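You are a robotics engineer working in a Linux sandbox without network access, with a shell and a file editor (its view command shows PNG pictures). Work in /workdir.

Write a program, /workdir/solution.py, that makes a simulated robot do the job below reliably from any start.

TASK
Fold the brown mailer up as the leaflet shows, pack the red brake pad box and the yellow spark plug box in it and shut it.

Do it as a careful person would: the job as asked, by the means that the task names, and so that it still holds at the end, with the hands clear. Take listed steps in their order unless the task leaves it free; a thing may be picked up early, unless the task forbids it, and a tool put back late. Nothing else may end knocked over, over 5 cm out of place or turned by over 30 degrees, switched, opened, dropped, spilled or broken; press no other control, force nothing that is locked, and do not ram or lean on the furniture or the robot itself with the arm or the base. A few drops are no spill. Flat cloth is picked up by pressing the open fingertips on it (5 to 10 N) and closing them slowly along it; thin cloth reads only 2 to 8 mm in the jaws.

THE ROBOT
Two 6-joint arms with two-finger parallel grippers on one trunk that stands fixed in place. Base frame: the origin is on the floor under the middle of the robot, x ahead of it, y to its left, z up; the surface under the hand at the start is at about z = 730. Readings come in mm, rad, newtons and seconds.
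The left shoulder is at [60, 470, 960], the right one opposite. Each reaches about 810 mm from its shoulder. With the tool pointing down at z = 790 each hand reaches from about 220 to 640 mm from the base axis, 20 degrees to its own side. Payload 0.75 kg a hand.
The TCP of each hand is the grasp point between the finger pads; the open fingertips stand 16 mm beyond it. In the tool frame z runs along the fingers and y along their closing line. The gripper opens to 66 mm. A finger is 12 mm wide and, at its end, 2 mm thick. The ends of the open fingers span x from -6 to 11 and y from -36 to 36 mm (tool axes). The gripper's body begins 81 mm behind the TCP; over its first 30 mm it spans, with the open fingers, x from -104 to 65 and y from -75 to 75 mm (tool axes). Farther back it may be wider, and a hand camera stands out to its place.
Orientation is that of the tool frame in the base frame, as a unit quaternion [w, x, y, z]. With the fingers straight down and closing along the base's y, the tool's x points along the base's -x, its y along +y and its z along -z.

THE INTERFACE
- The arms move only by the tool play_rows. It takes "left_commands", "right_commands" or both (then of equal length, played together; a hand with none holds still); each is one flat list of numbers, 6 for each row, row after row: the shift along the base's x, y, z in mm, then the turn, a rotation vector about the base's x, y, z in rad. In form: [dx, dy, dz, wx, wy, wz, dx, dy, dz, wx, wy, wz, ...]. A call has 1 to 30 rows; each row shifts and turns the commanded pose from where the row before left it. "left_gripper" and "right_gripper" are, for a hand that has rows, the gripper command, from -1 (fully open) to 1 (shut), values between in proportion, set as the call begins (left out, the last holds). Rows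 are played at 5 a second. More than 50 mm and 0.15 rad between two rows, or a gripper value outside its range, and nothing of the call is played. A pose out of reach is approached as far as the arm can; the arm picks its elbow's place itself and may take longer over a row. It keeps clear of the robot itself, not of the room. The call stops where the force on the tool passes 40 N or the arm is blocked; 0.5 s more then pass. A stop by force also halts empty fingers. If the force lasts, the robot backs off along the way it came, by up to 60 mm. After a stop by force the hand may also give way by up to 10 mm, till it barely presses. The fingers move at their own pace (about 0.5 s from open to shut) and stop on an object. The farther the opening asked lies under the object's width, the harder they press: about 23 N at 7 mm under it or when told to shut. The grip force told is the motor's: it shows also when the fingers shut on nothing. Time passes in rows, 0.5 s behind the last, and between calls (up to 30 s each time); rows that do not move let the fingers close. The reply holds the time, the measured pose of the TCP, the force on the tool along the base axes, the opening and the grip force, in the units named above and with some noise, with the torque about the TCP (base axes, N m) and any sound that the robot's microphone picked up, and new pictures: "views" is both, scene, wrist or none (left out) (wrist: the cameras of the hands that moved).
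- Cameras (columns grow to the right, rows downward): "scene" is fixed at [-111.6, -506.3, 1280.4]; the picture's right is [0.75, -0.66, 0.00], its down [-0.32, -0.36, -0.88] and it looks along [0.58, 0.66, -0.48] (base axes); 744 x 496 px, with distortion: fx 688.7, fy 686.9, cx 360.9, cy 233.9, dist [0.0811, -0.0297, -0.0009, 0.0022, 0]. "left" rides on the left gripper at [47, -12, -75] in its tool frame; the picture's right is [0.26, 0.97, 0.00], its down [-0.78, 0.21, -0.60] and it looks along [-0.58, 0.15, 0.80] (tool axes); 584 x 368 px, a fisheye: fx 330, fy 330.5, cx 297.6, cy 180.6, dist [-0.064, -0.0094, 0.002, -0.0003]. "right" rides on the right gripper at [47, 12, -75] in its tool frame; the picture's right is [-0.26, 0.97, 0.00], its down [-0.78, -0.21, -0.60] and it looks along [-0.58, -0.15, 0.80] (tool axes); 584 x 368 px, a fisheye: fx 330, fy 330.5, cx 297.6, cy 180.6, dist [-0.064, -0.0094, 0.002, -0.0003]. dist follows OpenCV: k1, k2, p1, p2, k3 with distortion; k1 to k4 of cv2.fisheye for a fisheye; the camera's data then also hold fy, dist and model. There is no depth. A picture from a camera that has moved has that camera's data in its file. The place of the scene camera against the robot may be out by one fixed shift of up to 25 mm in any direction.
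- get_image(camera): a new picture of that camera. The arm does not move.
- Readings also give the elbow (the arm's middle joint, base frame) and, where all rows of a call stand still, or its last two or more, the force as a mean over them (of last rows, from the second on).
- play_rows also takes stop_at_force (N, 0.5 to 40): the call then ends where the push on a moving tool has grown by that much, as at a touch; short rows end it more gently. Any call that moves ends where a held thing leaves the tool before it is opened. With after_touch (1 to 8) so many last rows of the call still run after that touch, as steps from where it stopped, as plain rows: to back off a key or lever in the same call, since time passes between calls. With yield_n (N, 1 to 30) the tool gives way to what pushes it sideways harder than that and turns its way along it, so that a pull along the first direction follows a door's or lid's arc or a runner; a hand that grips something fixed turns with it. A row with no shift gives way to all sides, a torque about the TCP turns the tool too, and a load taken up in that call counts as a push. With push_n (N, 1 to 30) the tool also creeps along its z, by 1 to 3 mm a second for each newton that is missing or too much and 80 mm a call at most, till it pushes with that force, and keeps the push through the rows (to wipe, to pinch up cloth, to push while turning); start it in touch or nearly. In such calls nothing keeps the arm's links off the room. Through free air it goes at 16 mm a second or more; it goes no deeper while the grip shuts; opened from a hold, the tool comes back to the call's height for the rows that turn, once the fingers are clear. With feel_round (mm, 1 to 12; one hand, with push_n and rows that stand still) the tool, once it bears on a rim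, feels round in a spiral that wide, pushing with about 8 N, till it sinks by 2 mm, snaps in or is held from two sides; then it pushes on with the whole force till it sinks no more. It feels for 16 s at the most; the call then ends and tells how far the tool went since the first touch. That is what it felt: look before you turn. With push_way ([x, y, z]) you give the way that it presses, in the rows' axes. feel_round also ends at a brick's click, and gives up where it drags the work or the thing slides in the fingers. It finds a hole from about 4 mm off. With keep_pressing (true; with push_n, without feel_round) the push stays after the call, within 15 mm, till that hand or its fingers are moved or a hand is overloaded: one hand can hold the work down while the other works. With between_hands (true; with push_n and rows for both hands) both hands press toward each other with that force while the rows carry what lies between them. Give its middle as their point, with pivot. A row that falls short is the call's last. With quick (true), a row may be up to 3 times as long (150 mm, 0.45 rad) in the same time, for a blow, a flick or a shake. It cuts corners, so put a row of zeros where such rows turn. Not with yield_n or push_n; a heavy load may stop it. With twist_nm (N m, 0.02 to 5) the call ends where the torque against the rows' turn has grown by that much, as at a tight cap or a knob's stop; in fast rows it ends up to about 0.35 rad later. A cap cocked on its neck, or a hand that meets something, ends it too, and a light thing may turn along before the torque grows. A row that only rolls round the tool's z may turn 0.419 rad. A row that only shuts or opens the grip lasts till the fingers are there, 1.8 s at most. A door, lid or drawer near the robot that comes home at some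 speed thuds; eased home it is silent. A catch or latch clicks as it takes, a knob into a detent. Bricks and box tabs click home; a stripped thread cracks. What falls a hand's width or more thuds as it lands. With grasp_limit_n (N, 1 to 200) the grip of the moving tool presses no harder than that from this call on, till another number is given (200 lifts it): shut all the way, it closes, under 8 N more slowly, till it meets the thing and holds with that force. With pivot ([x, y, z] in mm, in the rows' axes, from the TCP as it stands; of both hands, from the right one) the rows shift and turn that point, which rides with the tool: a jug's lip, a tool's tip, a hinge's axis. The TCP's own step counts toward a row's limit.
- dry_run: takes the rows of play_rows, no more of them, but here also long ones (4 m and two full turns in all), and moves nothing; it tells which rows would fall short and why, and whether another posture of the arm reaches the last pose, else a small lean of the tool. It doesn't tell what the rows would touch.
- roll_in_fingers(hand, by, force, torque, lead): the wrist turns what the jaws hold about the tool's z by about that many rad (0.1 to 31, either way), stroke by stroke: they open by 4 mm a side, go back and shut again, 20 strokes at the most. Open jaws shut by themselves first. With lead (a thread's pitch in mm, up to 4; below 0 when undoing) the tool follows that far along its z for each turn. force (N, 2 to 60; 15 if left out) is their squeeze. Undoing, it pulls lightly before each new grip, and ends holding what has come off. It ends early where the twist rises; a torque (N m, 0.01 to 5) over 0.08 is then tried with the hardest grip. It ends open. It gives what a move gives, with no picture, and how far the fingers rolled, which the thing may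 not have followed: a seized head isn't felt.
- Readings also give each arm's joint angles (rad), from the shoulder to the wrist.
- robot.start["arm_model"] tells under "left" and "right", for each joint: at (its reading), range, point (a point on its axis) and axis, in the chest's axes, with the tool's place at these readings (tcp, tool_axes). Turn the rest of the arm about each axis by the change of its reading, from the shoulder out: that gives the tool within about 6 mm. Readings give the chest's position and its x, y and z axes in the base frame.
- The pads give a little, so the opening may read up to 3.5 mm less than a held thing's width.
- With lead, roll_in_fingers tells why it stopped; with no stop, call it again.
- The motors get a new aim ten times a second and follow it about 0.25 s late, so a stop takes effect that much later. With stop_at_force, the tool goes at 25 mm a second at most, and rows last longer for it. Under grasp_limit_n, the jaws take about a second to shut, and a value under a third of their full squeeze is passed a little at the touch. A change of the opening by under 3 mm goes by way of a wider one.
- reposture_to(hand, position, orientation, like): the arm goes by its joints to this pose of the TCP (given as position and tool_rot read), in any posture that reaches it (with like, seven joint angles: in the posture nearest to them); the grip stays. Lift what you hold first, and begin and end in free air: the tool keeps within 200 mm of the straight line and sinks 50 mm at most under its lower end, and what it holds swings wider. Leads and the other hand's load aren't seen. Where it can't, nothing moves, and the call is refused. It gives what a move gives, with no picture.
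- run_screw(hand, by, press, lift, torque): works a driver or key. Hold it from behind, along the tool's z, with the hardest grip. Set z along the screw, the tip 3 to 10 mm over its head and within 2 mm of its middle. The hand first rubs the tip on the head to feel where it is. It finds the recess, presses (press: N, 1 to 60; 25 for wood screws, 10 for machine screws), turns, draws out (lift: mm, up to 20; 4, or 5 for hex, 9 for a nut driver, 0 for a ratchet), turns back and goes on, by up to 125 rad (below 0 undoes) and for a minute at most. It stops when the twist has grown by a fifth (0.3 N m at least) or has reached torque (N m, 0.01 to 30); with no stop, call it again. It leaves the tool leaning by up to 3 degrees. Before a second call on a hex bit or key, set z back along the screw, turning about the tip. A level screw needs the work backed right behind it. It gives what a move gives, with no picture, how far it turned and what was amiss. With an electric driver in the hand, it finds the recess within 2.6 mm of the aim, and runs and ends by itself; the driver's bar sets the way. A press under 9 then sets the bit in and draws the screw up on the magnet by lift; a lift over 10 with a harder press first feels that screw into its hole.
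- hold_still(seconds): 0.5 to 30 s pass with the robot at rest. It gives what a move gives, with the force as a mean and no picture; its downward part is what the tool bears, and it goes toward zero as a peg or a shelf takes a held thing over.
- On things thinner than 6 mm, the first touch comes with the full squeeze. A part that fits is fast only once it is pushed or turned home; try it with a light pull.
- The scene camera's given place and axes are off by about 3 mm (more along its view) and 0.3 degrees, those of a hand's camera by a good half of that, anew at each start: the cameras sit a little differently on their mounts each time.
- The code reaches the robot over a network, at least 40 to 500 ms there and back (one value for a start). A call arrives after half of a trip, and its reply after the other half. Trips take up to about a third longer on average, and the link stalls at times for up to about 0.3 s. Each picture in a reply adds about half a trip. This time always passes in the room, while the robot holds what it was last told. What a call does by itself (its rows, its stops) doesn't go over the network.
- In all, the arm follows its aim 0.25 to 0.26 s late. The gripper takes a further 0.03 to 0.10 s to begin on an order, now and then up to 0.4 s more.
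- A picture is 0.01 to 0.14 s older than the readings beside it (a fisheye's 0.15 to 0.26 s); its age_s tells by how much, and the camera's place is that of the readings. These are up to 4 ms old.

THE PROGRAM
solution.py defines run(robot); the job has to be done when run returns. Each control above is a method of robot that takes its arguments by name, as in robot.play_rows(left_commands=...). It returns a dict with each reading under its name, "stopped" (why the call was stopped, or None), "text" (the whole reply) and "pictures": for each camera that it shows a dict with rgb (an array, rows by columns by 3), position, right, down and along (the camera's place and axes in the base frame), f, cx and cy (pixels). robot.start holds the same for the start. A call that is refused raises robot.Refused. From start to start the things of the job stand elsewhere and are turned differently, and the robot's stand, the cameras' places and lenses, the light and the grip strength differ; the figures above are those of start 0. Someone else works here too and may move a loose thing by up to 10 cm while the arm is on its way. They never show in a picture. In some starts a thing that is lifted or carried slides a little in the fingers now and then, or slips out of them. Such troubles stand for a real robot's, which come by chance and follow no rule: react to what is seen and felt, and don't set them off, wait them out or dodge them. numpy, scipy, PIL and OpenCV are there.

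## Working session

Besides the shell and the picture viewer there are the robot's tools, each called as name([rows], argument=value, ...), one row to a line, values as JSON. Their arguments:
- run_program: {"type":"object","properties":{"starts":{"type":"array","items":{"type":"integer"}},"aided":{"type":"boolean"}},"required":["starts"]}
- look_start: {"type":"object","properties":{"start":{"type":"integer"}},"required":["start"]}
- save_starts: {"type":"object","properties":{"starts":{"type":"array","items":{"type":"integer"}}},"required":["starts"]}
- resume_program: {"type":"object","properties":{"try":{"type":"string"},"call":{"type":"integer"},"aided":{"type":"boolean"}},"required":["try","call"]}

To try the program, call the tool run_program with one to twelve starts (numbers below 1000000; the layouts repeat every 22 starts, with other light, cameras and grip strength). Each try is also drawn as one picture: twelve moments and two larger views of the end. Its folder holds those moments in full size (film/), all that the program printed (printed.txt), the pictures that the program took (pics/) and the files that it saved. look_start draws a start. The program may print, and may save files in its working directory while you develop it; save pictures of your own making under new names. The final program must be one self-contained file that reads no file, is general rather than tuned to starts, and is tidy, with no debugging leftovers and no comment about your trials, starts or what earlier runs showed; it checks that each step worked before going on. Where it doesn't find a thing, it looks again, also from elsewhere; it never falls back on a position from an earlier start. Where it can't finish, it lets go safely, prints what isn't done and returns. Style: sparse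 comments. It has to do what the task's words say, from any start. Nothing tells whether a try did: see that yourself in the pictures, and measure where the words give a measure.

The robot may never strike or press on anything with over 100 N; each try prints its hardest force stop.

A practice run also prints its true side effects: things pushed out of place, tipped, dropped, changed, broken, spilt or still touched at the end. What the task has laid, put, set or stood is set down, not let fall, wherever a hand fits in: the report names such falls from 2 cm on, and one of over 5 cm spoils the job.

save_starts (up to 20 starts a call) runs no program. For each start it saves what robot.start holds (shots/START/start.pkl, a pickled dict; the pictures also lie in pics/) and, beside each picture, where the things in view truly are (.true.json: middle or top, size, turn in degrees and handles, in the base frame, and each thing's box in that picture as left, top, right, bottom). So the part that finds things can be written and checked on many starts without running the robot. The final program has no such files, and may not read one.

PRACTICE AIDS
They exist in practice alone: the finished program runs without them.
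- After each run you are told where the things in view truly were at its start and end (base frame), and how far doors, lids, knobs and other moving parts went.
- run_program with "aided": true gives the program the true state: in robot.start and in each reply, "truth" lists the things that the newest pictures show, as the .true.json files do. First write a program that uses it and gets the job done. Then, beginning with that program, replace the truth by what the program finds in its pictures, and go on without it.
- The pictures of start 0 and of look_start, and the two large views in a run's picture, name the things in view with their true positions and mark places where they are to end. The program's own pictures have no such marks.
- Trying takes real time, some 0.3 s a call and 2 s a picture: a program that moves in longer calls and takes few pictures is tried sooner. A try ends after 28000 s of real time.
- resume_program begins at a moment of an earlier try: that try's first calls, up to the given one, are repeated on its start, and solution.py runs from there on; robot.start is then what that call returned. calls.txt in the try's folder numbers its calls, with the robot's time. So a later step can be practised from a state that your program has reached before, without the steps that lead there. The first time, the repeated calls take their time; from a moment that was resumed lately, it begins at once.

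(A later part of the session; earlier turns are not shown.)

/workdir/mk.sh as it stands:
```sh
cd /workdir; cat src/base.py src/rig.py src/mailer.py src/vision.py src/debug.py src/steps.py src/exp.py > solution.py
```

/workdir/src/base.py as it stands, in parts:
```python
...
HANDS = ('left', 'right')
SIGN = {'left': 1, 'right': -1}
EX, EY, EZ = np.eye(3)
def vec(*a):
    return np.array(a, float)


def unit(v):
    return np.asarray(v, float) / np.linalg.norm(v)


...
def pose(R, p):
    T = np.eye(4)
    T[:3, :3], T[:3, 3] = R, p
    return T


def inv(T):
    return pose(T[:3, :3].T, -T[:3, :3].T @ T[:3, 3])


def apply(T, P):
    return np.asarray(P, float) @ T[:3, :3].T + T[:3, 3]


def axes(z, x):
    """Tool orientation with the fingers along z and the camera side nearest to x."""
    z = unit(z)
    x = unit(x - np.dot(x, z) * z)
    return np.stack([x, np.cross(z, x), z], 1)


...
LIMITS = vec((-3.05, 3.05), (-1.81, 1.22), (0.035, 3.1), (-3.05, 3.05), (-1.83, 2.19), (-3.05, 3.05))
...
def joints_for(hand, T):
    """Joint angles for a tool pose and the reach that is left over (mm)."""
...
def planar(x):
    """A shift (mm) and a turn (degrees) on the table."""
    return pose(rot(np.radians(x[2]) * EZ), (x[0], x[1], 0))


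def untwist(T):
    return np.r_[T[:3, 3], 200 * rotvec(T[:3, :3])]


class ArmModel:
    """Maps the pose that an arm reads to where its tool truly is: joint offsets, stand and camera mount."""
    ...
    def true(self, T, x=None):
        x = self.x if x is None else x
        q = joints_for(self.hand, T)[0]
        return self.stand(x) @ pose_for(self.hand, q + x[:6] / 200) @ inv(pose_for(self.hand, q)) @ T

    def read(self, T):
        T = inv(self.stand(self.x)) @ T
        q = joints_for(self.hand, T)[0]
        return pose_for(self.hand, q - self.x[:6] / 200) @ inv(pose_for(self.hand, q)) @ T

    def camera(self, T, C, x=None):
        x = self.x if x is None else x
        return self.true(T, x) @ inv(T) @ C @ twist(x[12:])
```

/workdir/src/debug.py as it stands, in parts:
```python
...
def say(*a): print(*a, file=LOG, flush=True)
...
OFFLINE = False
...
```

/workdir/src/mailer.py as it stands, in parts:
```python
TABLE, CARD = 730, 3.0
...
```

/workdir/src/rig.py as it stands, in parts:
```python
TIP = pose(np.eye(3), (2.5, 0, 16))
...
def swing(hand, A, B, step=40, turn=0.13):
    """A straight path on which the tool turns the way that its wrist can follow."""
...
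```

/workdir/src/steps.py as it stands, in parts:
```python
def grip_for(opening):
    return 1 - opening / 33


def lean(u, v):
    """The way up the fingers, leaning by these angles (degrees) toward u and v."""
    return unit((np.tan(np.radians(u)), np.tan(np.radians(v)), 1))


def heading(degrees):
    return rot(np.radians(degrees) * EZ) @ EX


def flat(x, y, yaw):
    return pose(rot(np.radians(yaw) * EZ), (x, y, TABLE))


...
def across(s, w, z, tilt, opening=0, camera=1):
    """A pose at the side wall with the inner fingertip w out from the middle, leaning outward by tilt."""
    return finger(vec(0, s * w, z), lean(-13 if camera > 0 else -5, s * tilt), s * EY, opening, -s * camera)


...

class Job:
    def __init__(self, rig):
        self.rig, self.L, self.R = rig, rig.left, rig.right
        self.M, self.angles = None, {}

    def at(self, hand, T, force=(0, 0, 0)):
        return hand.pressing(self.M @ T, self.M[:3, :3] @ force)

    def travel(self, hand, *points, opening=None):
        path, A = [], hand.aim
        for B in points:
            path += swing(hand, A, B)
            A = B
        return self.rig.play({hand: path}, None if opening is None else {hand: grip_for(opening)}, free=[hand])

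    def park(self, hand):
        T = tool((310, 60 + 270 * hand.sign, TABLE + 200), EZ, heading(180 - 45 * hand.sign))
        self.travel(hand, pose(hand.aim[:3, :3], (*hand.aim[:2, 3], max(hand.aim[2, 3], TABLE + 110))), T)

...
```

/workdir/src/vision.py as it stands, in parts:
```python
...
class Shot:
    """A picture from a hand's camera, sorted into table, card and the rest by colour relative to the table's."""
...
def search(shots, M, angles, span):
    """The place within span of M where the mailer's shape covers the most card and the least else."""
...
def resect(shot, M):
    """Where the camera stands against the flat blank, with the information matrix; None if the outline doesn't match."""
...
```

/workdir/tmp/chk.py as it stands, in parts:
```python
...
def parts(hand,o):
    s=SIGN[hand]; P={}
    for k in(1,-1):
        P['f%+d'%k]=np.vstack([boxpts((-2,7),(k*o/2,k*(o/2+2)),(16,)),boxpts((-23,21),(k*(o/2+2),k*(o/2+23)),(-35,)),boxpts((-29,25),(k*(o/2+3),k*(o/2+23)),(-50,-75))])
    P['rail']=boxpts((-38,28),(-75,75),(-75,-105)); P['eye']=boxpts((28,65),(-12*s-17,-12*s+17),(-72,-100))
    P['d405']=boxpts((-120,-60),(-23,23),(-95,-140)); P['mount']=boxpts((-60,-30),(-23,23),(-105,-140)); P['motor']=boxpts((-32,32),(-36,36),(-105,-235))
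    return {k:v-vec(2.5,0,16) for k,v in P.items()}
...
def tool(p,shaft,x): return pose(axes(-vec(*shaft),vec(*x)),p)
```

```bash
cd /workdir && cat src/vision.py src/debug.py src/exp.py tmp/off.py tmp/v.py
```

```text
def rim_of(name, step=6):
    """Points along a panel's outline with the way along it and the way out of it."""
    corners = vec(*PANELS[name][3])
    turn = np.sign(cv2.contourArea(corners.astype(np.float32), True))
    rim = []
    for a, b in zip(corners, np.roll(corners, -1, 0)):
        length = np.linalg.norm(b - a)
        n, way = int(length / step), (b - a) / length
        rim += [(*(a + way * length * (i + 0.5) / n), *way, turn * way[1], -turn * way[0]) for i in range(n) if length > 8]
    return np.array(rim).reshape(-1, 3, 2)


def contour_of(name, step=25):
    corners = vec(*PANELS[name][3])
    return np.vstack([np.linspace(a, b, int(np.linalg.norm(b - a) / step) + 1, endpoint=False) for a, b in zip(corners, np.roll(corners, -1, 0))])


def raised(P, z):
    return np.c_[P, np.full(len(P), z)]


RIM = np.vstack([rim_of(name) for name in PANELS])
RIM_PANEL = np.concatenate([[i] * len(rim_of(name)) for i, name in enumerate(PANELS)])
CONTOURS = [(name, raised(contour_of(name), z)) for name in PANELS for z in (0, CARD / 2, CARD)]


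def placed(M, angles, points, panels):
    T = (M @ np.array(list(panel_poses(angles).values())))[panels]
    return np.einsum('nij,nj->ni', T[:, :3, :3], points) + T[:, :3, 3]


def contours(angles, every=1):
    poses = panel_poses(angles)
    return [apply(poses[name], P) for name, P in CONTOURS[every // 2::every]]


def sample(image, points):
    return map_coordinates(image, [points[..., 1], points[..., 0]], order=1)


class Shot:
    """A picture from a hand's camera, sorted into table, card and the rest by colour relative to the table's."""

    def __init__(self, hand, picture):
        self.hand, self.reading, self.lens = hand, hand.reading, picture
        u, _, vt = np.linalg.svd(np.transpose([picture[k] for k in ('right', 'down', 'along')]))
        self.given = pose(u @ vt, picture['position'])
        self.camera = hand.model.camera(self.reading, self.given)
        rgb = cv2.GaussianBlur(picture['rgb'].astype(np.float32), (0, 0), 0.8) + 4
        a, b, self.light = np.log(rgb[..., 0] / rgb[..., 1]), np.log(rgb[..., 2] / rgb[..., 1]), rgb.mean(2)
        counts, aa, bb = np.histogram2d(a[self.light > 55], b[self.light > 55], (22, 34), ((-0.31, -0.09), (-0.4, -0.06)))
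        i, j = np.unravel_index(cv2.GaussianBlur(counts, (0, 0), 2).argmax(), counts.shape)
        near = (np.hypot(a - aa[i], b - bb[j]) < 0.05) & (self.light > 55)
        if near.sum() > 5000:
            hand.green = [np.median(x[near]) for x in (a, b, self.light)]
        a, b = self.a, self.b = a - hand.green[0], b - hand.green[1]
        self.lit = self.light > 0.42 * hand.green[2]
        self.table = self.lit & (a < 0.09) & (abs(b - 0.25 * a) < 0.085)
        self.card = (self.light > 0.25 * hand.green[2]) & (a > 0.26) & (a < 0.72) & (b < 0.04 - 0.3 * a) & (b > 0.08 - 1.15 * a)
        self.clear = ~self.card & (self.table | (self.light > 0.65 * hand.green[2]) & (a < 0.26))
        self.evidence = cv2.GaussianBlur(self.card.astype(np.float32) - self.clear, (0, 0), 0.8)
        self.coarse = cv2.resize(self.evidence, None, fx=0.25, fy=0.25, interpolation=cv2.INTER_AREA)
        self.warmth = rgb[..., 0] - (rgb[..., 1] + rgb[..., 2]) / 2

    def project(self, P, camera=None):
        Q, lens = apply(inv(self.camera if camera is None else camera), P), self.lens
        r = np.hypot(Q[..., 0], Q[..., 1]) + 1e-9
        angle = np.minimum(np.arctan2(r, Q[..., 2]), 1.7)
        scale = angle * np.polyval([*lens['dist'][3::-1], 1], angle ** 2) / r
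        return Q[..., :2] * scale[..., None] * (lens['f'], lens['fy']) + (lens['cx'], lens['cy'])

    def cover(self, M, outlines, shrink=1):
        mask = np.zeros(np.array(self.light.shape) // shrink, np.uint8)
        points = (self.project(np.vstack(outlines), inv(M) @ self.camera) + 0.5) / shrink - 0.5
        for P in np.split((16 * points).astype(np.int32), np.cumsum([len(P) for P in outlines])[:-1]):
            cv2.fillPoly(mask, [P], 1, shift=4)
        return mask

    def edges(self, M, angles, reach):
        """Pairs points on the mailer's outline with the nearest edge of card; also counts the points in view."""
        at = lambda P, z: self.project(placed(M, angles, raised(P, z), RIM_PANEL))
        middle = at(RIM[:, 0], CARD / 2)
        along, out, up = at(RIM[:, 0] + RIM[:, 1], CARD / 2) - middle, at(RIM[:, 0] + RIM[:, 2], CARD / 2) - middle, at(RIM[:, 0], CARD) - middle
        normal = along[:, ::-1] * (1, -1) / (np.linalg.norm(along, axis=1, keepdims=True) + 1e-9)
        normal *= np.sign((normal * out).sum(1, keepdims=True))
        face = np.sign((normal * up).sum(1))
        start = middle + face[:, None] * up
        cover = self.cover(M, contours(angles)).astype(np.float32)
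        free = np.flatnonzero((sample(cover, start + 2.5 * normal) + sample(cover, start + 6 * normal) < 0.3) & (np.linalg.norm(along, axis=1) > 0.25))
        steps = np.arange(-reach - 3, reach + 3.1, 0.5)
        line = start[free, None] + steps[:, None] * normal[free, None]
        evidence, warmth = sample(self.evidence, line), sample(self.warmth, line)
        drop = (warmth[:, 4:-8] - warmth[:, 8:-4]) * (np.minimum(evidence[:, :-12], -evidence[:, 12:]) > 0.3)
        weight = np.maximum(drop, 0) * np.exp(-(steps[6:-6] / (reach + 4)) ** 2)
        near = weight * (abs(steps[6:-6] - steps[6:-6][weight.argmax(1), None]) <= 1.5)
        found = near.max(1) > 2
        offset = (near ** 2 @ steps[6:-6])[found] / (near ** 2).sum(1)[found]
        seen = np.minimum(abs(evidence[:, len(steps) // 2 - 6]), abs(evidence[:, len(steps) // 2 + 6])) > 0.3
        k = free[found]
        return Edges(raised(RIM[k, 0], CARD / 2 * (1 + face[k])), RIM_PANEL[k], start[k] + offset[:, None] * normal[k], normal[k], RIM_PANEL[free[seen | found]])

    def misses(self, edges, M, angles, camera=None):
        return ((self.project(placed(M, angles, edges.points, edges.panels), camera) - edges.pixels) * edges.normals).sum(1)


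Edges = namedtuple('Edges', 'points panels pixels normals seen')


def settle(misses, x, spread, scale, rounds=4):
    """Robust least squares, with x drawn toward zero by its spread. Also gives the information matrix."""
    for _ in range(rounds):
        r = misses(x)
        J = np.transpose([(misses(x + 0.05 * e) - r) / 0.05 for e in np.eye(len(x))])
        w = 1 / (scale ** 2 + r ** 2)
        H = J.T @ (w[:, None] * J) + np.diag(1.0 / spread ** 2)
        x = x - np.linalg.solve(H, J.T @ (w * r) + x / spread ** 2)
    return x, H


def climb(score, x, steps, halvings=4):
    x, best = vec(*x), score(x)
    for size in 0.5 ** np.arange(halvings):
        while True:
            tries = [x + k * size * step for step in np.diag(steps) for k in (1, -1)]
            scores = [score(t) for t in tries]
            if max(scores) <= best:
                break
            best, x = max(scores), tries[int(np.argmax(scores))]
    return best, x


def overlap(shots, M, outlines):
    return sum(float((shot.cover(M, outlines, 4) * shot.coarse).sum()) for shot in shots)


def search(shots, M, angles, span):
    """The place within span of M where the mailer's shape covers the most card and the least else."""
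    outlines = contours(angles, 3)
    score = lambda x: overlap(shots, M @ planar(x), outlines)
    shifts = np.arange(-span, span + 1, 30)
    grid = sorted(product(shifts, shifts, np.arange(-span, span + 1, 40) / 3), key=score)
    return M @ planar(max((climb(score, x, (12, 12, 5)) for x in grid[-4:]), key=lambda c: c[0])[1])


def resect(shot, M):
    """Where the camera stands against the flat blank, with the information matrix; None if the outline doesn't match."""
    origin = inv(M) @ shot.camera
    x = np.zeros(6)
    for reach in (24, 14, 8, 4, 3):
        shot.camera = M @ origin @ twist(x)
        edges = shot.edges(M, {}, reach)
        if len(edges.points) < 50:
            return None
        x, H = settle(lambda x: shot.misses(edges, M, {}, M @ origin @ twist(x)), x, np.full(6, 30.0), max(0.6, reach / 6))
    if (abs(shot.misses(edges, M, {}, M @ origin @ twist(x))) < 1.2).sum() > 0.65 * len(edges.seen):
        return origin @ twist(x), H


import pickle, json, os, sys, copy
np.set_printoptions(precision=1, suppress=True, linewidth=200)
LOG = open('log.txt', 'w')
def say(*a): print(*a, file=LOG, flush=True)
SHORT = {'front wall':'F','back wall':'B','left front ear':'lfe','right front ear':'rfe','left back ear':'lbe','right back ear':'rbe','left outer wall':'lo','right outer wall':'ro','left wall top':'lt','right wall top':'rt','left inner wall':'li','right inner wall':'ri','lid':'lid','left lid wing':'lw','right lid wing':'rw','tuck flap':'tuck'}
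def truth_dict(r):
    return {SHORT[t['name'][13:]]: t['now'] for t in r.get('truth', []) if 'now' in t and t['name'][13:] in SHORT}
def truth_pose(r):
    T = {t['name']: t for t in r.get('truth', [])}
    if 'brown mailer' not in T: return None
    m = T['brown mailer']; A, B = [(0, 0)], [m['centre'][:2]]
    PP = panel_poses({LONG[k]: v for k, v in truth_dict(r).items()})
    for k, t in T.items():
        n = LONG.get(SHORT.get(k[13:]))
        if n and all(p == 'floor' or 'brown mailer ' + FULL[p] in T for p in chain(n)):
            A.append(apply(PP[n], (*PIVOT[n], 1.5))[:2]); B.append(t['pivot'][:2])
    from scipy.optimize import least_squares
    a0 = np.radians(m['yaw'] + 90); A, B = np.array(A), np.array(B)
    def res(x): return np.r_[np.ravel(A @ rot(EZ * x[2])[:2, :2].T + x[:2] - B), (x[2] - a0) * 57]
    x = least_squares(res, [*m['centre'][:2], a0], loss='soft_l1').x
    return pose(rot(EZ * x[2]), (*x[:2], 730))
LONG = dict(F='front', B='back', lid='lid', tuck='tuck', **{s[0] + k: s + ' ' + v for s in HANDS for k, v in dict(fe='front ear', be='back ear', o='outer', t='top', i='inner', w='wing').items()})
FULL = {LONG[v]: k for k, v in SHORT.items()}
def chain(n): return [] if n == 'floor' else [PANELS[n][0]] + chain(PANELS[n][0])
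PIVOT = {n: PANELS[n][1] for n in CREASES}
for s_ in HANDS:
    PIVOT[s_ + ' front ear'] = (-80.7, 90 * SIGN[s_]); PIVOT[s_ + ' back ear'] = (80.7, 90 * SIGN[s_]); PIVOT[s_ + ' wing'] = (158, WING_V * SIGN[s_])
LAST = {}
def truth_line(r):
    out = ['M%d,%d,%d %d t%d' % (*t['centre'], t['yaw'] + 90, t['tilt']) for t in r.get('truth', []) if t['name'] == 'brown mailer']
    if out == LAST.get('M'): out = []
    elif out: LAST['M'] = out
    return ' '.join(out + ['%s=%.0f' % kv for kv in sorted(truth_dict(r).items()) if abs(kv[1] - LAST.get(kv[0], 0)) > .9 and not LAST.update([kv])])
class DebugRig(Rig):
    def __init__(self, robot, s=None, state=None):
        super().__init__(robot)
        self.log, self.tag, self.M = [robot.start], '', truth_pose(robot.start)
        if state:
            r = pickle.load(open('/workdir/runs/%s/log.pkl' % state[0], 'rb'))[state[1]]
            self.log = [None] * state[1] + [r]
            for h in self.hands:
                h.__dict__.update({k: v for k, v in r['hands'][h.name].items() if k != 'x'}); h.model.x = r['hands'][h.name]['x']
            self.M = r['M']
        elif s is not None:
            X = pickle.load(open('/workdir/tmp/cal_%d.pkl' % s, 'rb'))
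            for h in self.hands: h.model.x = X[h.name]; h.aim = h.now
        for h in self.hands:
            if not hasattr(h, 'sent'): h.sent = h.reading
        still = robot.hold_still
        def hold_still(**k):
            self.reply = still(**k)
            for h in self.hands: h.take(self.reply)
            (lambda: self.noted([h for h in self.hands if h.now[2, 3] < 900]))()
        robot.hold_still = hold_still
        inner = Hand.row
        def row(h, G):
            r = inner(h, G); h.sent = pose(rot(r[3:]) @ h.sent[:3, :3], h.sent[:3, 3] + r[:3]); return r
        Hand.row = row
    def noted(self, paths):
        r = dict(self.reply); self.log.append(r)
        for c, p in r['pictures'].items(): cv2.imwrite('c%d_%s.png' % (len(self.log) - 1, c), p['rgb'][:, :, ::-1])
        Mt = truth_pose(r)
        r['hands'] = {h.name: dict({k: copy.deepcopy(v) for k, v in h.__dict__.items() if k != 'model'}, x=h.model.x.copy()) for h in self.hands}
        r['M'] = self.M; r['job'] = (self.job.M, dict(self.job.angles))
        Mi = inv(self.M if Mt is None else Mt)
        s = ' | '.join('%s %s d%s F%s o%.0f g%.0f' % (h.name[0], self.tip(h, Mi), ((Mi @ h.now)[:3, 3] - (Mi @ h.aim)[:3, 3]).round().astype(int), (h.force @ self.M[:3, :3]).round().astype(int), h.opening, r[h.name + '_gripper_force']) for h in paths)
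        extra = [(k[:5] + ':' + str(r[k]))[:110] for k in r if 'reach' in k or 'sound' in k or 'hear' in k]
        f = sys._getframe(2)
        while f.f_code.co_name in ('go', 'play', 'travel', 'sync'): f = f.f_back
        if getattr(self, 'quiet', 0) and not r['stopped'] and not extra: return
        say(len(self.log) - 1, f.f_code.co_name, ' '.join(s.split()), (r['stopped'] or '')[:75], *extra, truth_line(r))
    def tip(self, h, Mi):
        k = getattr(h, 'watch', 0)
        return apply(Mi @ h.now, (0, k * (h.opening / 2 + .5), 0))
    def sync(self, views=None):
        if views: self.play({self.left: [self.left.aim]}, views=views)
        M = truth_pose(self.reply)
        if M is not None: self.M = M
    def at(self, p, z, x):
        return self.M @ pose(axes(vec(*z), vec(*x)), p)
    def save(self):
        pickle.dump(self.log, open('log.pkl', 'wb'))
class Debug:
    def item(self, name):
        from_ = [r for r in self.rig.log[::-1] if r] if not OFFLINE else [{'truth': truth(int(sys.argv[1])).values()}]
        t = [t for r in from_ for t in r.get('truth', []) if t['name'].startswith(name)][0]
        return flat(*t['centre'][:2], t['yaw'] + 90)
    def look(self, views='both'):
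        rig = self.rig
        if not OFFLINE:
            rig.sync(views); self.M = rig.M
            self.angles.update({LONG[k]: v for k, v in truth_dict(rig.reply).items()})
OFFLINE = False
def run(robot):
    rig = DebugRig(robot, START, STATE)
    job = type('J', (Debug, Job), {})(rig); job.M = rig.M; rig.job = job
    if STATE: job.M, job.angles = rig.log[-1]['job']
    try: script(job)
    finally: rig.save()


START, STATE = 4, ('053_start4', 251)
def script(j):
    L, R = j.L, j.R
    j.look()
    j.shut(L)
    j.look()
    j.rig.robot.hold_still(seconds=30)
    j.look()
    T = j.M @ tool((-66, 0, 48), lean(-30, 15), EY)
    j.travel(L, backed(T, 60), opening=0)
    j.press(R, tool((0, -20, 62), lean(0, -35), -EY), 9, 50)
    j.rig.go(L, T, step=8, free=True)
    j.rig.go(L, j.at(L, tool((-55, 0, 48), lean(-30, 15), EY), 3 * EX), step=3)
    j.rig.robot.hold_still(seconds=15)
    j.rig.go(L, T, backed(T, 60), step=8, free=True)
    j.unpress(R)
    j.look()
# offline run of script(): ideal tracking, reports reach / limits / keep-out / hand-hand trouble
import sys,os; os.chdir('/workdir/tmp')
exec(open('/workdir/tmp/chk.py').read())
exec(open('/workdir/solution.py').read().replace('class Hand:','class Hand:',1))
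from dev import start
OFFLINE=True
PANELCHECK=[a for a in sys.argv[2:]]; VERB='v' in PANELCHECK
class Off(Rig):
    def play(self,paths,grips=None,free=(),still=0,views='none',**o):
        for h,g in (grips or {}).items(): h.grip=g
        f=sys._getframe(1)
        while f.f_code.co_name in('go','travel'): f=f.f_back
        name=f.f_code.co_name+':%d<'%f.f_lineno+f.f_back.f_code.co_name; worst=self.W.setdefault(name if VERB else name.split(':')[0]+'<%d'%f.f_back.f_lineno,{})
        def note(k,v,lim):
            if v<lim and v<worst.get(k,1e9): worst[k]=v
        n=max(len(p) for p in paths.values()); self.t+=(n+still)*.2+.8
        for i in range(n):
            for h,p in paths.items():
                h.aim=p[min(i,len(p)-1)]; h.reading=h.goal=h.aim@inv(TIP); h.opening=33*(1-h.grip)
                q,sp=joints_for(h.name,h.reading); ('q' in PANELCHECK and i==len(p)-1) and print(name,h.name[0],np.degrees(q).round()); note(h.name[0]+' reach',sp,10)
                lim=np.minimum(q-LIMITS[:,0],LIMITS[:,1]-q); note(h.name[0]+' limit%d'%(lim.argmin()+1),lim.min()*57,6); note(h.name[0]+' wrist',q[4]*57,15)
                for k,v in parts(h.name,h.opening).items():
                    W=apply(h.aim,cloud(h.name,h.opening)[k][0]); note(h.name[0]+' base '+k,np.maximum(W[:,0]-179,W[:,2]-838).min(),8)
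                    if k[0]!='f': note(h.name[0]+' table '+k,np.maximum(W[:,2]-730,W[:,1]-self.job.edge).min(),15)
            if (i%3==0 or i==n-1) and np.linalg.norm(self.left.aim[:3,3]-self.right.aim[:3,3])<330:
                Tl,Tr=self.left.aim,self.right.aim
                for k,c in cloud('left',self.left.opening).items():
                    for k2,c2 in cloud('right',self.right.opening).items():
                        note('hands %s/%s'%(k,k2),max(sdist(apply(inv(Tr)@Tl,c[0]),c2),sdist(apply(inv(Tl)@Tr,c2[0]),c)),20)
            if (i%2==0 or i==n-1) and not name.startswith(('drag','carry','lift_wall')):
                PP=panel_poses(self.job.angles)
                for h in paths:
                    if getattr(self.job,'load',None) is not None:
                        bx=boxpts((-43,43),(-23,23),(0,22)); c=(bx,ConvexHull(bx).equations)
                        for pn in PANELS: note('load/%s'%(pn.replace(' ','_')),sdist(apply(inv(h.aim@self.job.load)@self.job.M@PP[pn],PC[pn]),c)-1.5,8)
                    for k,c in cloud(h.name,h.opening).items():
                        if k[0]=='f' and 'f' not in PANELCHECK and not name.split('<')[0].startswith(('pack','park')): continue
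                        for pn in PANELS: note('%s %s/%s'%(h.name[0],k,pn.replace(' ','_')),sdist(apply(inv(h.aim)@self.job.M@PP[pn],PC[pn]),c)-1.5,5 if k[0]!='f' else -1)
        return True
class Fake:
    def __init__(s,k): s.start=start(k)
    def hold_still(s,seconds): pass
k=int(sys.argv[1]); rig=Off(Fake(k)); rig.t=0; rig.W={}
job=type('J',(Debug,Job),{})(rig); job.M=layout(k); rig.job=job
if STATE and 'r' in PANELCHECK:
    r=pickle.load(open('/workdir/runs/%s/log.pkl'%STATE[0],'rb'))[STATE[1]]; job.M,job.angles=r['job']; job.edge=303
    for h in rig.hands: h.__dict__.update({k:v for k,v in r['hands'][h.name].items() if k!='x'})
script(job)
for n,w in rig.W.items():
    if w: print(n,' '.join('[%s %d]'%kv for kv in w.items()))
print('time %d'%rig.t)
import sys,os,time; sys.path.insert(0,'/workdir'); os.chdir('/workdir/tmp')
exec(open('/workdir/solution.py').read())
from dev import start,truth
def layout(s):
    m=truth(s)['brown mailer']; return flat(*m['centre'][:2],m['yaw']+90)
def draw(shot,M,angles,z=1.5,classes=False):
    im=shot.lens['rgb'][:,:,::-1].copy(); im=(255*(im/255.)**.8).astype(np.uint8)
    if classes: im[shot.card]=(0,140,255); im[shot.clear]=(255,255,255); im[shot.table]=(0,160,0)
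    im=cv2.resize(im,None,fx=z,fy=z,interpolation=cv2.INTER_CUBIC)
    if M is not None:
        e=shot.edges(M,angles,3); r=shot.misses(e,M,angles)
        for P in contours(angles,3): cv2.polylines(im,[((shot.project(apply(M,P))+.5)*z*16-8).astype(np.int32)],True,(255,128,0),1,cv2.LINE_AA,4)
        for p,x in zip(e.pixels,r): cv2.circle(im,tuple(((p+.5)*z).astype(int)),1,(0,255,0) if abs(x)<1.2 else (0,0,255),-1)
    return im
def sheet(ims,cols):
    ims=ims+[np.zeros_like(ims[0])]*(-len(ims)%cols); cv2.imwrite('/workdir/tmp/a.png',np.vstack([np.hstack(ims[i:i+cols]) for i in range(0,len(ims),cols)]))
def xyt(M): return vec(M[0,3],M[1,3],np.degrees(np.arctan2(M[1,0],M[0,0])))
```

```bash
cd /workdir && ls runs | tr '\n' ' '; cat tmp/chk.py; cat src/exp_cal.py; cat dev.py mont.py; ls tmp | tr '\n' ' '
```

```text
002_start1 004_start0 005_start0 005_start4 006_start4 007_start4 008_start4 009_start4 010_start4 011_start4 012_start4 013_start4 014_start4 015_start0 016_start0 017_start4 018_start4 019_start4 020_start4 021_start4 022_start4 023_start4 024_start4 025_start4 026_start4 027_start4 028_start4 029_start4 030_start4 031_start4 032_start4 033_start4 034_start4 035_start4 036_start4 037_start4 038_start4 039_start4 040_start4 041_start4 042_start4 043_start4 044_start4 045_start4 046_start4 047_start4 048_start4 049_start4 050_start4 051_start4 052_start4 053_start4 054_start4 import sys; sys.path.insert(0,'/workdir')
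for f in ('base','rig','mailer'): exec(open('/workdir/src/%s.py'%f).read())
from dev import truth
from scipy.spatial import cKDTree, ConvexHull
np.set_printoptions(precision=0,suppress=True,linewidth=200)
def boxpts(x,y,z): return np.array([(a,b,c) for a in x for b in y for c in z],float)
def parts(hand,o):
    s=SIGN[hand]; P={}
    for k in(1,-1):
        P['f%+d'%k]=np.vstack([boxpts((-2,7),(k*o/2,k*(o/2+2)),(16,)),boxpts((-23,21),(k*(o/2+2),k*(o/2+23)),(-35,)),boxpts((-29,25),(k*(o/2+3),k*(o/2+23)),(-50,-75))])
    P['rail']=boxpts((-38,28),(-75,75),(-75,-105)); P['eye']=boxpts((28,65),(-12*s-17,-12*s+17),(-72,-100))
    P['d405']=boxpts((-120,-60),(-23,23),(-95,-140)); P['mount']=boxpts((-60,-30),(-23,23),(-105,-140)); P['motor']=boxpts((-32,32),(-36,36),(-105,-235))
    return {k:v-vec(2.5,0,16) for k,v in P.items()}
_c={}
def cloud(hand,o):
    key=(hand,round(o))
    if key not in _c:
        out={}; rng=np.random.default_rng(0)
        for k,v in parts(hand,round(o)).items():
            h=ConvexHull(v); pts=[v]
            for t in h.simplices:
                a,b,c=v[t]; n=int(max(np.linalg.norm(b-a),np.linalg.norm(c-a),np.linalg.norm(c-b))/5)+1
                pts+= [np.array([a+(b-a)*i/n+(c-a)*j/n for i in range(n+1) for j in range(n+1-i)])]
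            out[k]=(np.unique(np.vstack(pts).round(0),axis=0),h.equations)
        _c[key]=out
    return _c[key]
def panel_cloud(name):
    poly=np.array(PANELS[name][3],np.float32); lo,hi=poly.min(0),poly.max(0)
    g=[(u,v,1.5) for u in np.arange(lo[0],hi[0]+.1,3) for v in np.arange(lo[1],hi[1]+.1,3) if cv2.pointPolygonTest(poly,(float(u),float(v)),False)>=0]
    for a,b in zip(poly,np.roll(poly,1,0)): g+=[(*(a+(b-a)*t),1.5) for t in np.linspace(0,1,int(np.linalg.norm(b-a)/3)+2)]
    return np.array(g)
PC={n:panel_cloud(n) for n in PANELS}
def sdist(P,cl):
    pts,eq=cl; d=(P@eq[:,:3].T+eq[:,3]).max(1); return d.min()
def check(M,angles,hands,near=8,tag=''):
    """hands: {name:(T world, opening)}"""
    out=[]; PP=panel_poses(angles)
    for h,(T,o) in hands.items():
        q,spare=joints_for(h,T@inv(TIP)); cl=cloud(h,o); s='%s reach%d'%(h[0],spare)
        lim=np.minimum(q-LIMITS[:,0],LIMITS[:,1]-q)
        s+=' q4,5,6=%.1f,%.1f,%.1f'%tuple(q[3:])
        if lim.min()<.15: s+=' LIMIT%d'%(lim.argmin()+1)
        for k,c in cl.items():
            W=apply(T,c[0]); ko=np.maximum(W[:,0]-179,W[:,2]-838).min()
            if ko<near+4: s+=' base:%s%d'%(k,ko)
            z=W[:,2].min()-730
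            if k[0]!='f' and z<25: s+=' table:%s%d'%(k,z)
            for n in PANELS:
                d=sdist(apply(inv(T)@M@PP[n],PC[n]),c)-1.5
                if d<(near if k[0]!='f' else 1): s+=' %s/%s=%d'%(k,n.replace(' ','_'),d)
        out.append(s)
    if len(hands)==2:
        (Tl,ol),(Tr,orr)=hands['left'],hands['right']; best=(1e9,)
        for k,c in cloud('left',ol).items():
            for k2,c2 in cloud('right',orr).items():
                d=max(sdist(apply(inv(Tr)@Tl,c[0]),c2),sdist(apply(inv(Tl)@Tr,c2[0]),c)); best=min(best,(d,k,k2))
        if best[0]<40: out.append('hands %d %s/%s'%best)
    print(tag,' | '.join(out))
def frame(x,y,yaw): return pose(rot(EZ*np.radians(yaw)),(x,y,730))
def layout(s):
    m=truth(s)['brown mailer']; return frame(*m['centre'][:2],m['yaw']+90)
def tool(p,shaft,x): return pose(axes(-vec(*shaft),vec(*x)),p)
def run(robot):
    rig = Rig(robot)
    m = [t for t in robot.start['truth'] if t['name'] == 'brown mailer'][0]
    c = vec(*m['centre'])
    rng = np.random.default_rng(1)
    print(os.getcwd())
    park = {h: pose(axes(-EZ, -EX), (330, 300 * SIGN[h], 1000)) for h in HANDS}
    rig.play({h: rig.line(h, park[h]) for h in HANDS})
    try:
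        print(robot.dry_run(left_commands=[300,-300,-100,0,0,0]))
    except Exception as e: print(e)
    for h in HANDS:
        s = SIGN[h]; n = 0
        while n < 26:
            az = -s * rng.uniform(-0.3, 2.0)
            d = vec(np.cos(az), np.sin(az), 0)
            tilt = rng.uniform(-0.6, 0.6)
            z = -EZ * np.cos(tilt) + d * np.sin(tilt)
            R = axes(z, -d)
            R = rot(d * rng.uniform(-.4, .4)) @ R
            hgt = rng.uniform(790, 920)
            look = R @ vec(-0.4, 0.15 * s, 0.9)
            p = c + vec(30, 0, 0) + look / look[2] * (hgt + 60 - 731) - R @ vec(47, 0, -75) + np.r_[rng.uniform(-40, 40, 2), 0]
            T = pose(R, p)
            if not (220 < p[0] < 470 and abs(p[1]) < 300 and p[1] * s > -60 and p[2] > 790): continue
            path = rig.line(h, T)
            if any(joints_for(h, P)[1] < 15 or abs(joints_for(h, P)[0][5]) > 2.8 or not 0.35 < joints_for(h, P)[0][4] < 2.05 for P in path): continue
            r = rig.play({h: path}, views='wrist'); n += 1
            G = read_pose(r, h)
            print(h, p, G[:3, 3] - p, np.degrees(rotvec(G[:3, :3] @ R.T)), r[h + '_contact_force'], r['stopped'])
        rig.go(h, park[h])
    rig.save()
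import numpy as np, cv2, json, pickle, glob, os
from scipy.spatial.transform import Rotation as Rot
def loadpic(path):
    c=json.load(open(path+'.json')); c['rgb']=cv2.imread(path+'.png')[:,:,::-1].copy(); return c
def camRt(c):
    R=np.array([c['right'],c['down'],c['along']],float).T
    u,_,vt=np.linalg.svd(R); return u@vt,np.array(c['position'],float)
def projc(c,Q):
    Q=np.asarray(Q,float); d=c['dist']
    if c['model']=='fisheye':
        r=np.hypot(Q[...,0],Q[...,1])+1e-9; th=np.arctan2(r,Q[...,2]); t2=th*th
        s=th*(1+t2*(d[0]+t2*(d[1]+t2*(d[2]+t2*d[3]))))/r
        x,y=Q[...,0]*s,Q[...,1]*s
    else:
        a,b=Q[...,0]/Q[...,2],Q[...,1]/Q[...,2]; r2=a*a+b*b
        k=1+r2*(d[0]+r2*(d[1]+r2*d[4]))
        x=a*k+2*d[2]*a*b+d[3]*(r2+2*a*a); y=b*k+d[2]*(r2+2*b*b)+2*d[3]*a*b
    return np.stack([c['f']*x+c['cx'],c['fy']*y+c['cy']],-1)
def proj(c,P,Rt=None):
    R,t=Rt or camRt(c); return projc(c,(np.asarray(P,float)-t)@R)
def truth(s):
    T={}
    for c in ['scene','left','right']:
        for t in json.load(open(f'/workdir/shots/{s}/pics/000_{c}.true.json'))['things']: T[t['name']]=t
    return T
def start(s): return pickle.load(open(f'/workdir/shots/{s}/start.pkl','rb'))
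def ortho(c,ctr,yaw,z,ur=(-130,280),vr=(-240,240),s=3,Rt=None):
    u=np.arange(ur[1],ur[0],-1/s); v=np.arange(vr[1],vr[0],-1/s)
    V,U=np.meshgrid(v,u); a=np.radians(yaw+90)
    P=np.stack([ctr[0]+U*np.cos(a)-V*np.sin(a),ctr[1]+U*np.sin(a)+V*np.cos(a),np.full_like(U,z)],-1)
    m=proj(c,P,Rt).astype(np.float32)
    return cv2.remap(c['rgb'],m[...,0],m[...,1],cv2.INTER_CUBIC)[:,:,::-1].copy()
import sys,cv2,glob,numpy as np,os
# mont.py RUN scale cols names...   (hand pictures are turned upright)
d=sorted(glob.glob('/workdir/runs/'+sys.argv[1]+'*'))[-1] if sys.argv[1]!='-' else sorted(glob.glob('/workdir/runs/*'))[-1]
sc=float(sys.argv[2]); cols=int(sys.argv[3]); ims=[]
for n in sys.argv[4:]:
    crop=None
    if ':' in n: n,c=n.split(':'); crop=[int(v) for v in c.split(',')]
    for f in sorted(glob.glob(d+'/pics/'+n+'*.png') or glob.glob(d+'/'+n+'*.png')):
        im=cv2.imread(f)
        if crop: im=im[crop[1]:crop[3],crop[0]:crop[2]]
        W=int(584*sc); im=cv2.resize(im,(W,int(W*im.shape[0]/im.shape[1])),interpolation=cv2.INTER_CUBIC if W>im.shape[1] else cv2.INTER_AREA)
        im=(255*(im/255.)**.8).astype(np.uint8)
        cv2.putText(im,os.path.basename(f)[:-4],(5,15),0,.5,(0,255,255)); ims.append(im)
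rows=[]
for i in range(0,len(ims),cols):
    r=ims[i:i+cols]; H=max(x.shape[0] for x in r)
    r=[np.pad(x,((0,H-x.shape[0]),(0,0),(0,0))) for x in r]+[np.zeros((H,W,3),np.uint8)]*(cols-len(r))
    rows.append(np.hstack(r))
cv2.imwrite('/workdir/tmp/a.png',np.vstack(rows))
a.png cal.pkl cal2.py cal_0.pkl cal_4.pkl chk.py d_012_start4_4_left.png d_015_start0_13_left.png d_015_start0_5_left.png d_019_start4_3_left.png d_019_start4_7_left.png errm.py flat.py fric.py g.py hys.py j6.py lay.py log.txt m.py o.py off.py sc0.png sc1.png stiff.py t.py v.py 
```

View /workdir/start0/pics/000_scene.png

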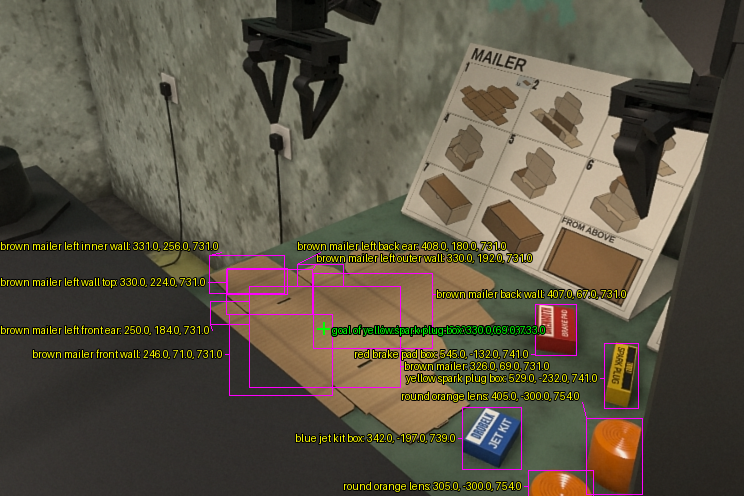

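```bash
cd /workdir && cat > tmp/design.py <<'EOF'
exec(open('/workdir/tmp/v.py').read())
exec(open('/workdir/tmp/chk.py').read().split('def panel_cloud')[0].split("exec(open('/workdir/src/%s.py'%f).read())")[1])
def vantage(hand, target, shaft, side, height):
    R = axes(-unit(shaft), side); ray = R @ vec(-0.42, 0.11*SIGN[hand], 0.9); eye = R @ vec(44.5, -12*SIGN[hand], -91)
    return pose(R, target - eye + ray * (height + eye[2]) / ray[2]), ray
def cam(hand):
    s=SIGN[hand]; u,_,vt=np.linalg.svd(np.transpose([(.26*s,.97,0),(-.78,.21*s,-.6),(-.58,.15*s,.8)])); return pose(u@vt,(47,-12*s,-75))
def ok(hand,T):
    q,sp=joints_for(hand,T@inv(TIP)); W=apply(T,np.vstack(list(parts(hand,66).values())))
    return sp>45 and np.minimum(q-LIMITS[:,0],LIMITS[:,1]-q).min()>.3 and q[4]>.4 and W[:,0].max()<570 and np.maximum(W[:,0]-179,W[:,2]-838).min()>25 and W[:,2].min()>730+85 and W[:,0].min()>90
def Jc(hand,T):
    m=ArmModel(hand); R=T@inv(TIP); C=R@cam(hand); f=lambda x: untwist(inv(C)@m.camera(R,C,x))
    return np.transpose([f(e*.1)/.1 for e in np.eye(18)]), np.transpose([untwist(inv(C)@inv(flat(330,30,0)@planar(e*.1)@inv(flat(330,30,0)))@C)/.1 for e in np.eye(3)])
def Jt(hand,T):
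    m=ArmModel(hand); R=T@inv(TIP)
    return np.c_[np.transpose([((m.true(R,e*.1)@TIP)[:3,3]-T[:3,3])/.1 for e in np.eye(18)]),np.transpose([(apply(inv(flat(330,30,0)@planar(e*.1)@inv(flat(330,30,0))),T[:3,3])-T[:3,3])/.1 for e in np.eye(3)])]
for hand in HANDS:
    s=SIGN[hand]; y=130 if s>0 else 130
    use=[flat(380,y,0)@tool((k*60,s*110,30),lean(0,s*54),k*EX) for k in(1,-1)]+[flat(370,30,0)@T for T in (across(s,85,15,0,9),tool((0,s*90,38),lean(-12,0),EX),tool((-20,s*90,46),lean(-36,0),-EX),tool((50,s*66,180),heading(s*80),EX),tool((0,s*20,10),lean(0,s*20),-s*EY),tool((0,s*20,10),lean(-20,0),EX))]
    use+=[flat(392,200,0)@pose(axes(-heading(75),EX),(85,119,0))] if s>0 else [tool((480,-230,740),lean(-20,0),EX)]
    A=np.vstack([Jt(hand,T) for T in use])
    C=[]
    for lu,lv,hd,h in product((-35,-15,10),(-10,15,35,55),range(0,360,45),(110,190)):
        T,ray=vantage(hand,vec(365,30+(30 if s>0 else -50),730),lean(lu,s*lv),heading(s*hd),h)
        if ray[2]<-.62 and ok(hand,T): C.append(((lu,lv,hd,h),T,np.c_[Jc(hand,T)]))
    H=np.diag(1/np.r_[ArmModel.PRIOR,1e3,1e3,1e3]**2); got=[]
    def err(H): return np.sqrt(np.trace(A@np.linalg.solve(H,A.T))/len(use))
    for n in range(12):
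        c=min((c for c in C if all(c is not g for g in got)),key=lambda c: err(H+c[2].T@c[2]/.25)); H=H+c[2].T@c[2]/.25; got.append(c)
        print(hand,c[0],c[1][:3,3],np.degrees(joints_for(hand,c[1]@inv(TIP))[0]),'%.2f'%err(H))
    print(len(C))
EOF
python3 tmp/design.py
```

```text
left (-15, 15, 0, 110) [385. 102. 840.] [  49.   22.  103.   -3.   34. -127.] 6.32
left (10, 55, 180, 190) [268. 275. 920.] [  5.  -6. 143.  64.  66. -39.] 3.20
left (-15, -10, 180, 190) [203.  -1. 920.] [ 80.  35.  65. -16.  88.  80.] 1.30
left (10, 15, 0, 110) [444. 105. 840.] [  37.   40.   70.   19.   70. -151.] 1.02
left (-15, 55, 315, 110) [408. 177. 840.] [ 21.  23. 124.  94.  45.  91.] 0.87
left (-35, 15, 45, 190) [282. 208. 920.] [ 65. -12. 138. -46.  36. -31.] 0.77
left (-35, -10, 315, 110) [337.  12. 840.] [  72.   41.   76.  -39.   67. -140.] 0.70
left (10, -10, 90, 110) [372.  88. 840.] [ 50.  46.  59.   1.  89. -41.] 0.65
left (-15, 55, 315, 190) [440. 261. 920.] [  6.  12. 119.  71.  57. 110.] 0.60
left (-15, -10, 225, 110) [302. -15. 840.] [ 70.  47.  57. -18.  81. 119.] 0.57
left (-15, 55, 225, 190) [245. 200. 920.] [ 31. -15. 153.  93.  38. -15.] 0.54
left (10, 55, 270, 190) [423. 174. 920.] [ 17.  21. 106.  65.  63.  75.] 0.52
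67
right (10, 15, 225, 110) [359.  -8. 840.] [50. 42. 68. 19. 66. 88.] 5.78
right (-35, -10, 315, 110) [337.  28. 840.] [  74.   49.   60.  -38.   73. -144.] 2.71
right (-15, 55, 315, 110) [ 408. -137.  840.] [ 27.  25. 121.  98.  41.  94.] 1.17
right (-15, 55, 225, 190) [ 245. -160.  920.] [ 41. -10. 149. 102.  31. -17.] 0.87
right (10, 15, 45, 110) [ 419. -106.  840.] [  38.   36.   77.   19.   66. -105.] 0.77
right (-15, -10, 180, 110) [272.  15. 840.] [ 73.  46.  60. -17.  80.  76.] 0.67
right (-35, -10, 45, 110) [317. -49. 840.] [ 74.  34.  88. -41.  63. -35.] 0.62
right (-15, 55, 315, 190) [ 440. -221.  920.] [ 12.  13. 118.  74.  52. 112.] 0.57
right (10, 15, 0, 110) [444. -65. 840.] [  40.   46.   60.   18.   73. -147.] 0.54
right (-35, 35, 270, 190) [260. -40. 920.] [  74.    6.  120.  -59.   23. -156.] 0.51
right (10, 55, 180, 190) [ 268. -235.  920.] [ 14.  -5. 142.  69.  61. -36.] 0.49
right (-15, -10, 135, 110) [285. -30. 840.] [ 70.  38.  75. -18.  73.  31.] 0.47
59
```

```bash
cd /workdir && python3 - <<'EOF'
import re
s=open('src/base.py').read()
s=s.replace("from scipy.spatial.transform","from scipy.optimize import least_squares\nfrom scipy.spatial.transform")
open('src/base.py','w').write(s)
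s=open('src/vision.py').read()
s+='''

def calibrate(sightings, M):
    """Fits the arm models to sightings (shot, camera against the blank, information); the blank may have been moved once."""
    models = list(dict.fromkeys(shot.hand.model for shot, _, _ in sightings))
    roots = [np.linalg.cholesky(np.linalg.inv(np.linalg.inv(H) + 0.25 * np.eye(6))).T for _, _, H in sightings]
    spread = np.r_[[300] * 6, np.tile(ArmModel.PRIOR, len(models))]

    def misses(x, moved_at):
        errors = dict(zip(models, x[6:].reshape(-1, 18)))
        rows = [root @ untwist(inv(M @ planar(x[3 * (i < moved_at):]) @ camera) @ shot.hand.model.camera(shot.reading, shot.given, errors[shot.hand.model]))
                for i, ((shot, camera, _), root) in enumerate(zip(sightings, roots))]
        return np.r_[np.ravel(rows), x / spread]

    def fit(moved_at, x):
        return least_squares(misses, x, args=(moved_at,), loss='soft_l1', f_scale=2, x_scale=np.minimum(spread, 6), ftol=1e-3, max_nfev=15)
    best = fit(0, np.r_[np.zeros(6), np.ravel([model.x for model in models])])
    if best.cost > 6 * len(sightings):
        best = min([best] + [fit(i, np.r_[best.x[:3], best.x[:3], best.x[6:]]) for i in range(1, len(sightings))], key=lambda f: f.cost)
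    for model, x in zip(models, best.x[6:].reshape(-1, 18)):
        model.x = x
    return M @ planar(best.x), best.cost / len(sightings)
'''
open('src/vision.py','w').write(s)
s=open('src/steps.py').read()
s=s.replace('''class Job:
''','''def vantage(hand, target, shaft, side, height):
    """The pose, this high over the table, from which a hand's camera sees the target between its open fingers."""
    R = axes(-unit(shaft), side)
    ray, eye = R @ vec(-0.42, 0.11 * hand.sign, 0.9), R @ vec(44.5, -12 * hand.sign, -91)
    return pose(R, target - eye + ray * (TABLE + height + eye[2] - target[2]) / ray[2])


# Lean ahead, lean outward, heading of the camera and height of the poses that calibrate an arm.
SURVEY = ((-15, -10, 180, 150), (10, 15, 225, 110), (-15, 55, 315, 110), (-15, 55, 315, 190), (-15, 55, 225, 190),
          (10, 55, 180, 190), (-35, 15, 45, 190), (-35, -10, 315, 110), (10, 15, 0, 110), (10, 15, 90, 150))


class Job:
''')
s=s.replace('''    def travel(self, hand, *points, opening=None):''','''    def travel(self, hand, *points, opening=None, **options):''')
s=s.replace('''{hand: grip_for(opening)}, free=[hand])
''','''{hand: grip_for(opening)}, free=[hand], **options)

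    def shoot(self, hand, *points):
        self.travel(hand, *points, opening=66, still=2, views='wrist')
        return Shot(hand, self.rig.reply['pictures'][hand.name])

    def survey(self):
        """Calibrates both arms on pictures of the flat blank and finds where it lies."""
        sightings, self.M = [], flat(320, 30, 0)
        self.park(self.R)
        for hand in (self.L, self.R):
            s = hand.sign
            for ahead, out, side, height in SURVEY:
                shot = self.shoot(hand, vantage(hand, vec(365, 20 + 40 * s, TABLE), lean(ahead, s * out), heading(s * side), height))
                M = search([shot], self.M, {}, 120)
                found = resect(shot, M)
                if found:
                    self.M = M
                    sightings.append((shot, *found))
            self.park(hand)
        self.M, misfit = calibrate(sightings, self.M)
        self.sightings, self.misfit = sightings, misfit
        for hand in self.rig.hands:
            hand.aim = hand.now
''')
open('src/steps.py','w').write(s)
open('src/exp.py','w').write('''

START, STATE = None, None
def script(j):
    import time
    L, R = j.L, j.R
    t = time.time(); M0 = j.M
    j.survey()
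    if OFFLINE: return
    d = inv(M0) @ j.M
    print(len(j.sightings), 'misfit %.1f' % j.misfit, 'err', d[:2, 3], np.degrees(d[1, 0]).round(2), 't %d cpu %d' % (time.time() - t, time.process_time()))
    for h in (L, R): say(h.name, h.model.x)
''')
EOF
sh mk.sh; cat > tmp/t.py <<'EOF'
exec(open('/workdir/tmp/v.py').read())
class H: pass
for n in HANDS:
    h=H(); h.name=n; h.sign=s=SIGN[n]; A=None
    for a,o,side,ht in SURVEY:
        T=vantage(h,vec(365,20+40*s,TABLE),lean(a,s*o),heading(s*side),ht); q,sp=joints_for(n,T@inv(TIP))
        m=min(joints_for(n,P@inv(TIP))[1] for P in swing(h,A,T)) if A is not None else 0; b=min(joints_for(n,P@inv(TIP))[0][4] for P in swing(h,A,T)) if A is not None else 0
        print(n,T[:3,3],np.degrees(q),int(sp),int(m),int(b*57),len(swing(h,A,T)) if A is not None else 0); A=T
EOF
python3 tmp/t.py
```

```text
left [237.3  11.7 880. ] [ 75.8  35.3  71.  -17.   80.2  78.4] 80 0 0 0
left [359.   47.9 840. ] [47.3 35.7 78.7 19.5 62.6 83.2] 101 80 62 9
left [407.8 176.8 840. ] [ 20.7  22.9 124.3  94.2  44.9  91.4] 271 107 44 16
left [440.4 261.4 920. ] [  5.5  12.4 119.2  71.   56.8 109.5] 249 249 47 4
left [245.2 199.9 920. ] [ 31.4 -14.8 153.   93.2  37.8 -15. ] 407 260 37 17
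left [267.6 274.6 920. ] [  4.9  -5.6 143.2  63.6  66.4 -38.6] 358 358 44 5
left [282.1 207.8 920. ] [ 65.4 -12.2 137.6 -46.1  35.7 -31.3] 332 241 35 22
left [337.5  12.4 840. ] [  72.5   40.8   75.6  -39.4   66.9 -140.5] 92 92 36 15
left [444.3 105.  840. ] [  36.5   40.2   70.3   19.    69.6 -151.4] 78 67 68 11
left [370.6 181.5 880. ] [ 34.2  18.8  98.7  19.9  63.6 -63.6] 167 85 63 13
right [237.3  28.3 880. ] [ 76.9  44.4  54.5 -16.7  87.5  77.2] 42 0 0 0
right [359.   -7.9 840. ] [50.3 41.7 67.7 18.6 66.4 87.8] 71 44 66 9
right [ 407.8 -136.8  840. ] [ 26.8  24.7 120.6  97.7  41.3  93.6] 255 78 41 16
right [ 440.4 -221.4  920. ] [ 12.   13.3 117.8  73.9  52.3 111.9] 243 243 44 4
right [ 245.2 -159.9  920. ] [ 41.  -10.2 148.6 101.8  31.5 -16.7] 385 254 31 17
right [ 267.6 -234.6  920. ] [ 14.5  -4.5 141.9  69.3  60.5 -35.5] 352 352 37 5
right [ 282.1 -167.8  920. ] [ 68.8  -5.5 130.5 -46.4  37.9 -28.5] 299 221 37 21
right [337.5  27.6 840. ] [  73.7   48.7   60.4  -37.6   73.3 -144.3] 54 54 39 15
right [444.3 -65.  840. ] [  39.9   45.6   60.1   18.5   73.1 -146.6] 54 39 72 10
right [ 370.6 -141.5  880. ] [ 38.5  22.8  92.3  19.7  64.6 -58.7] 145 61 64 13
```

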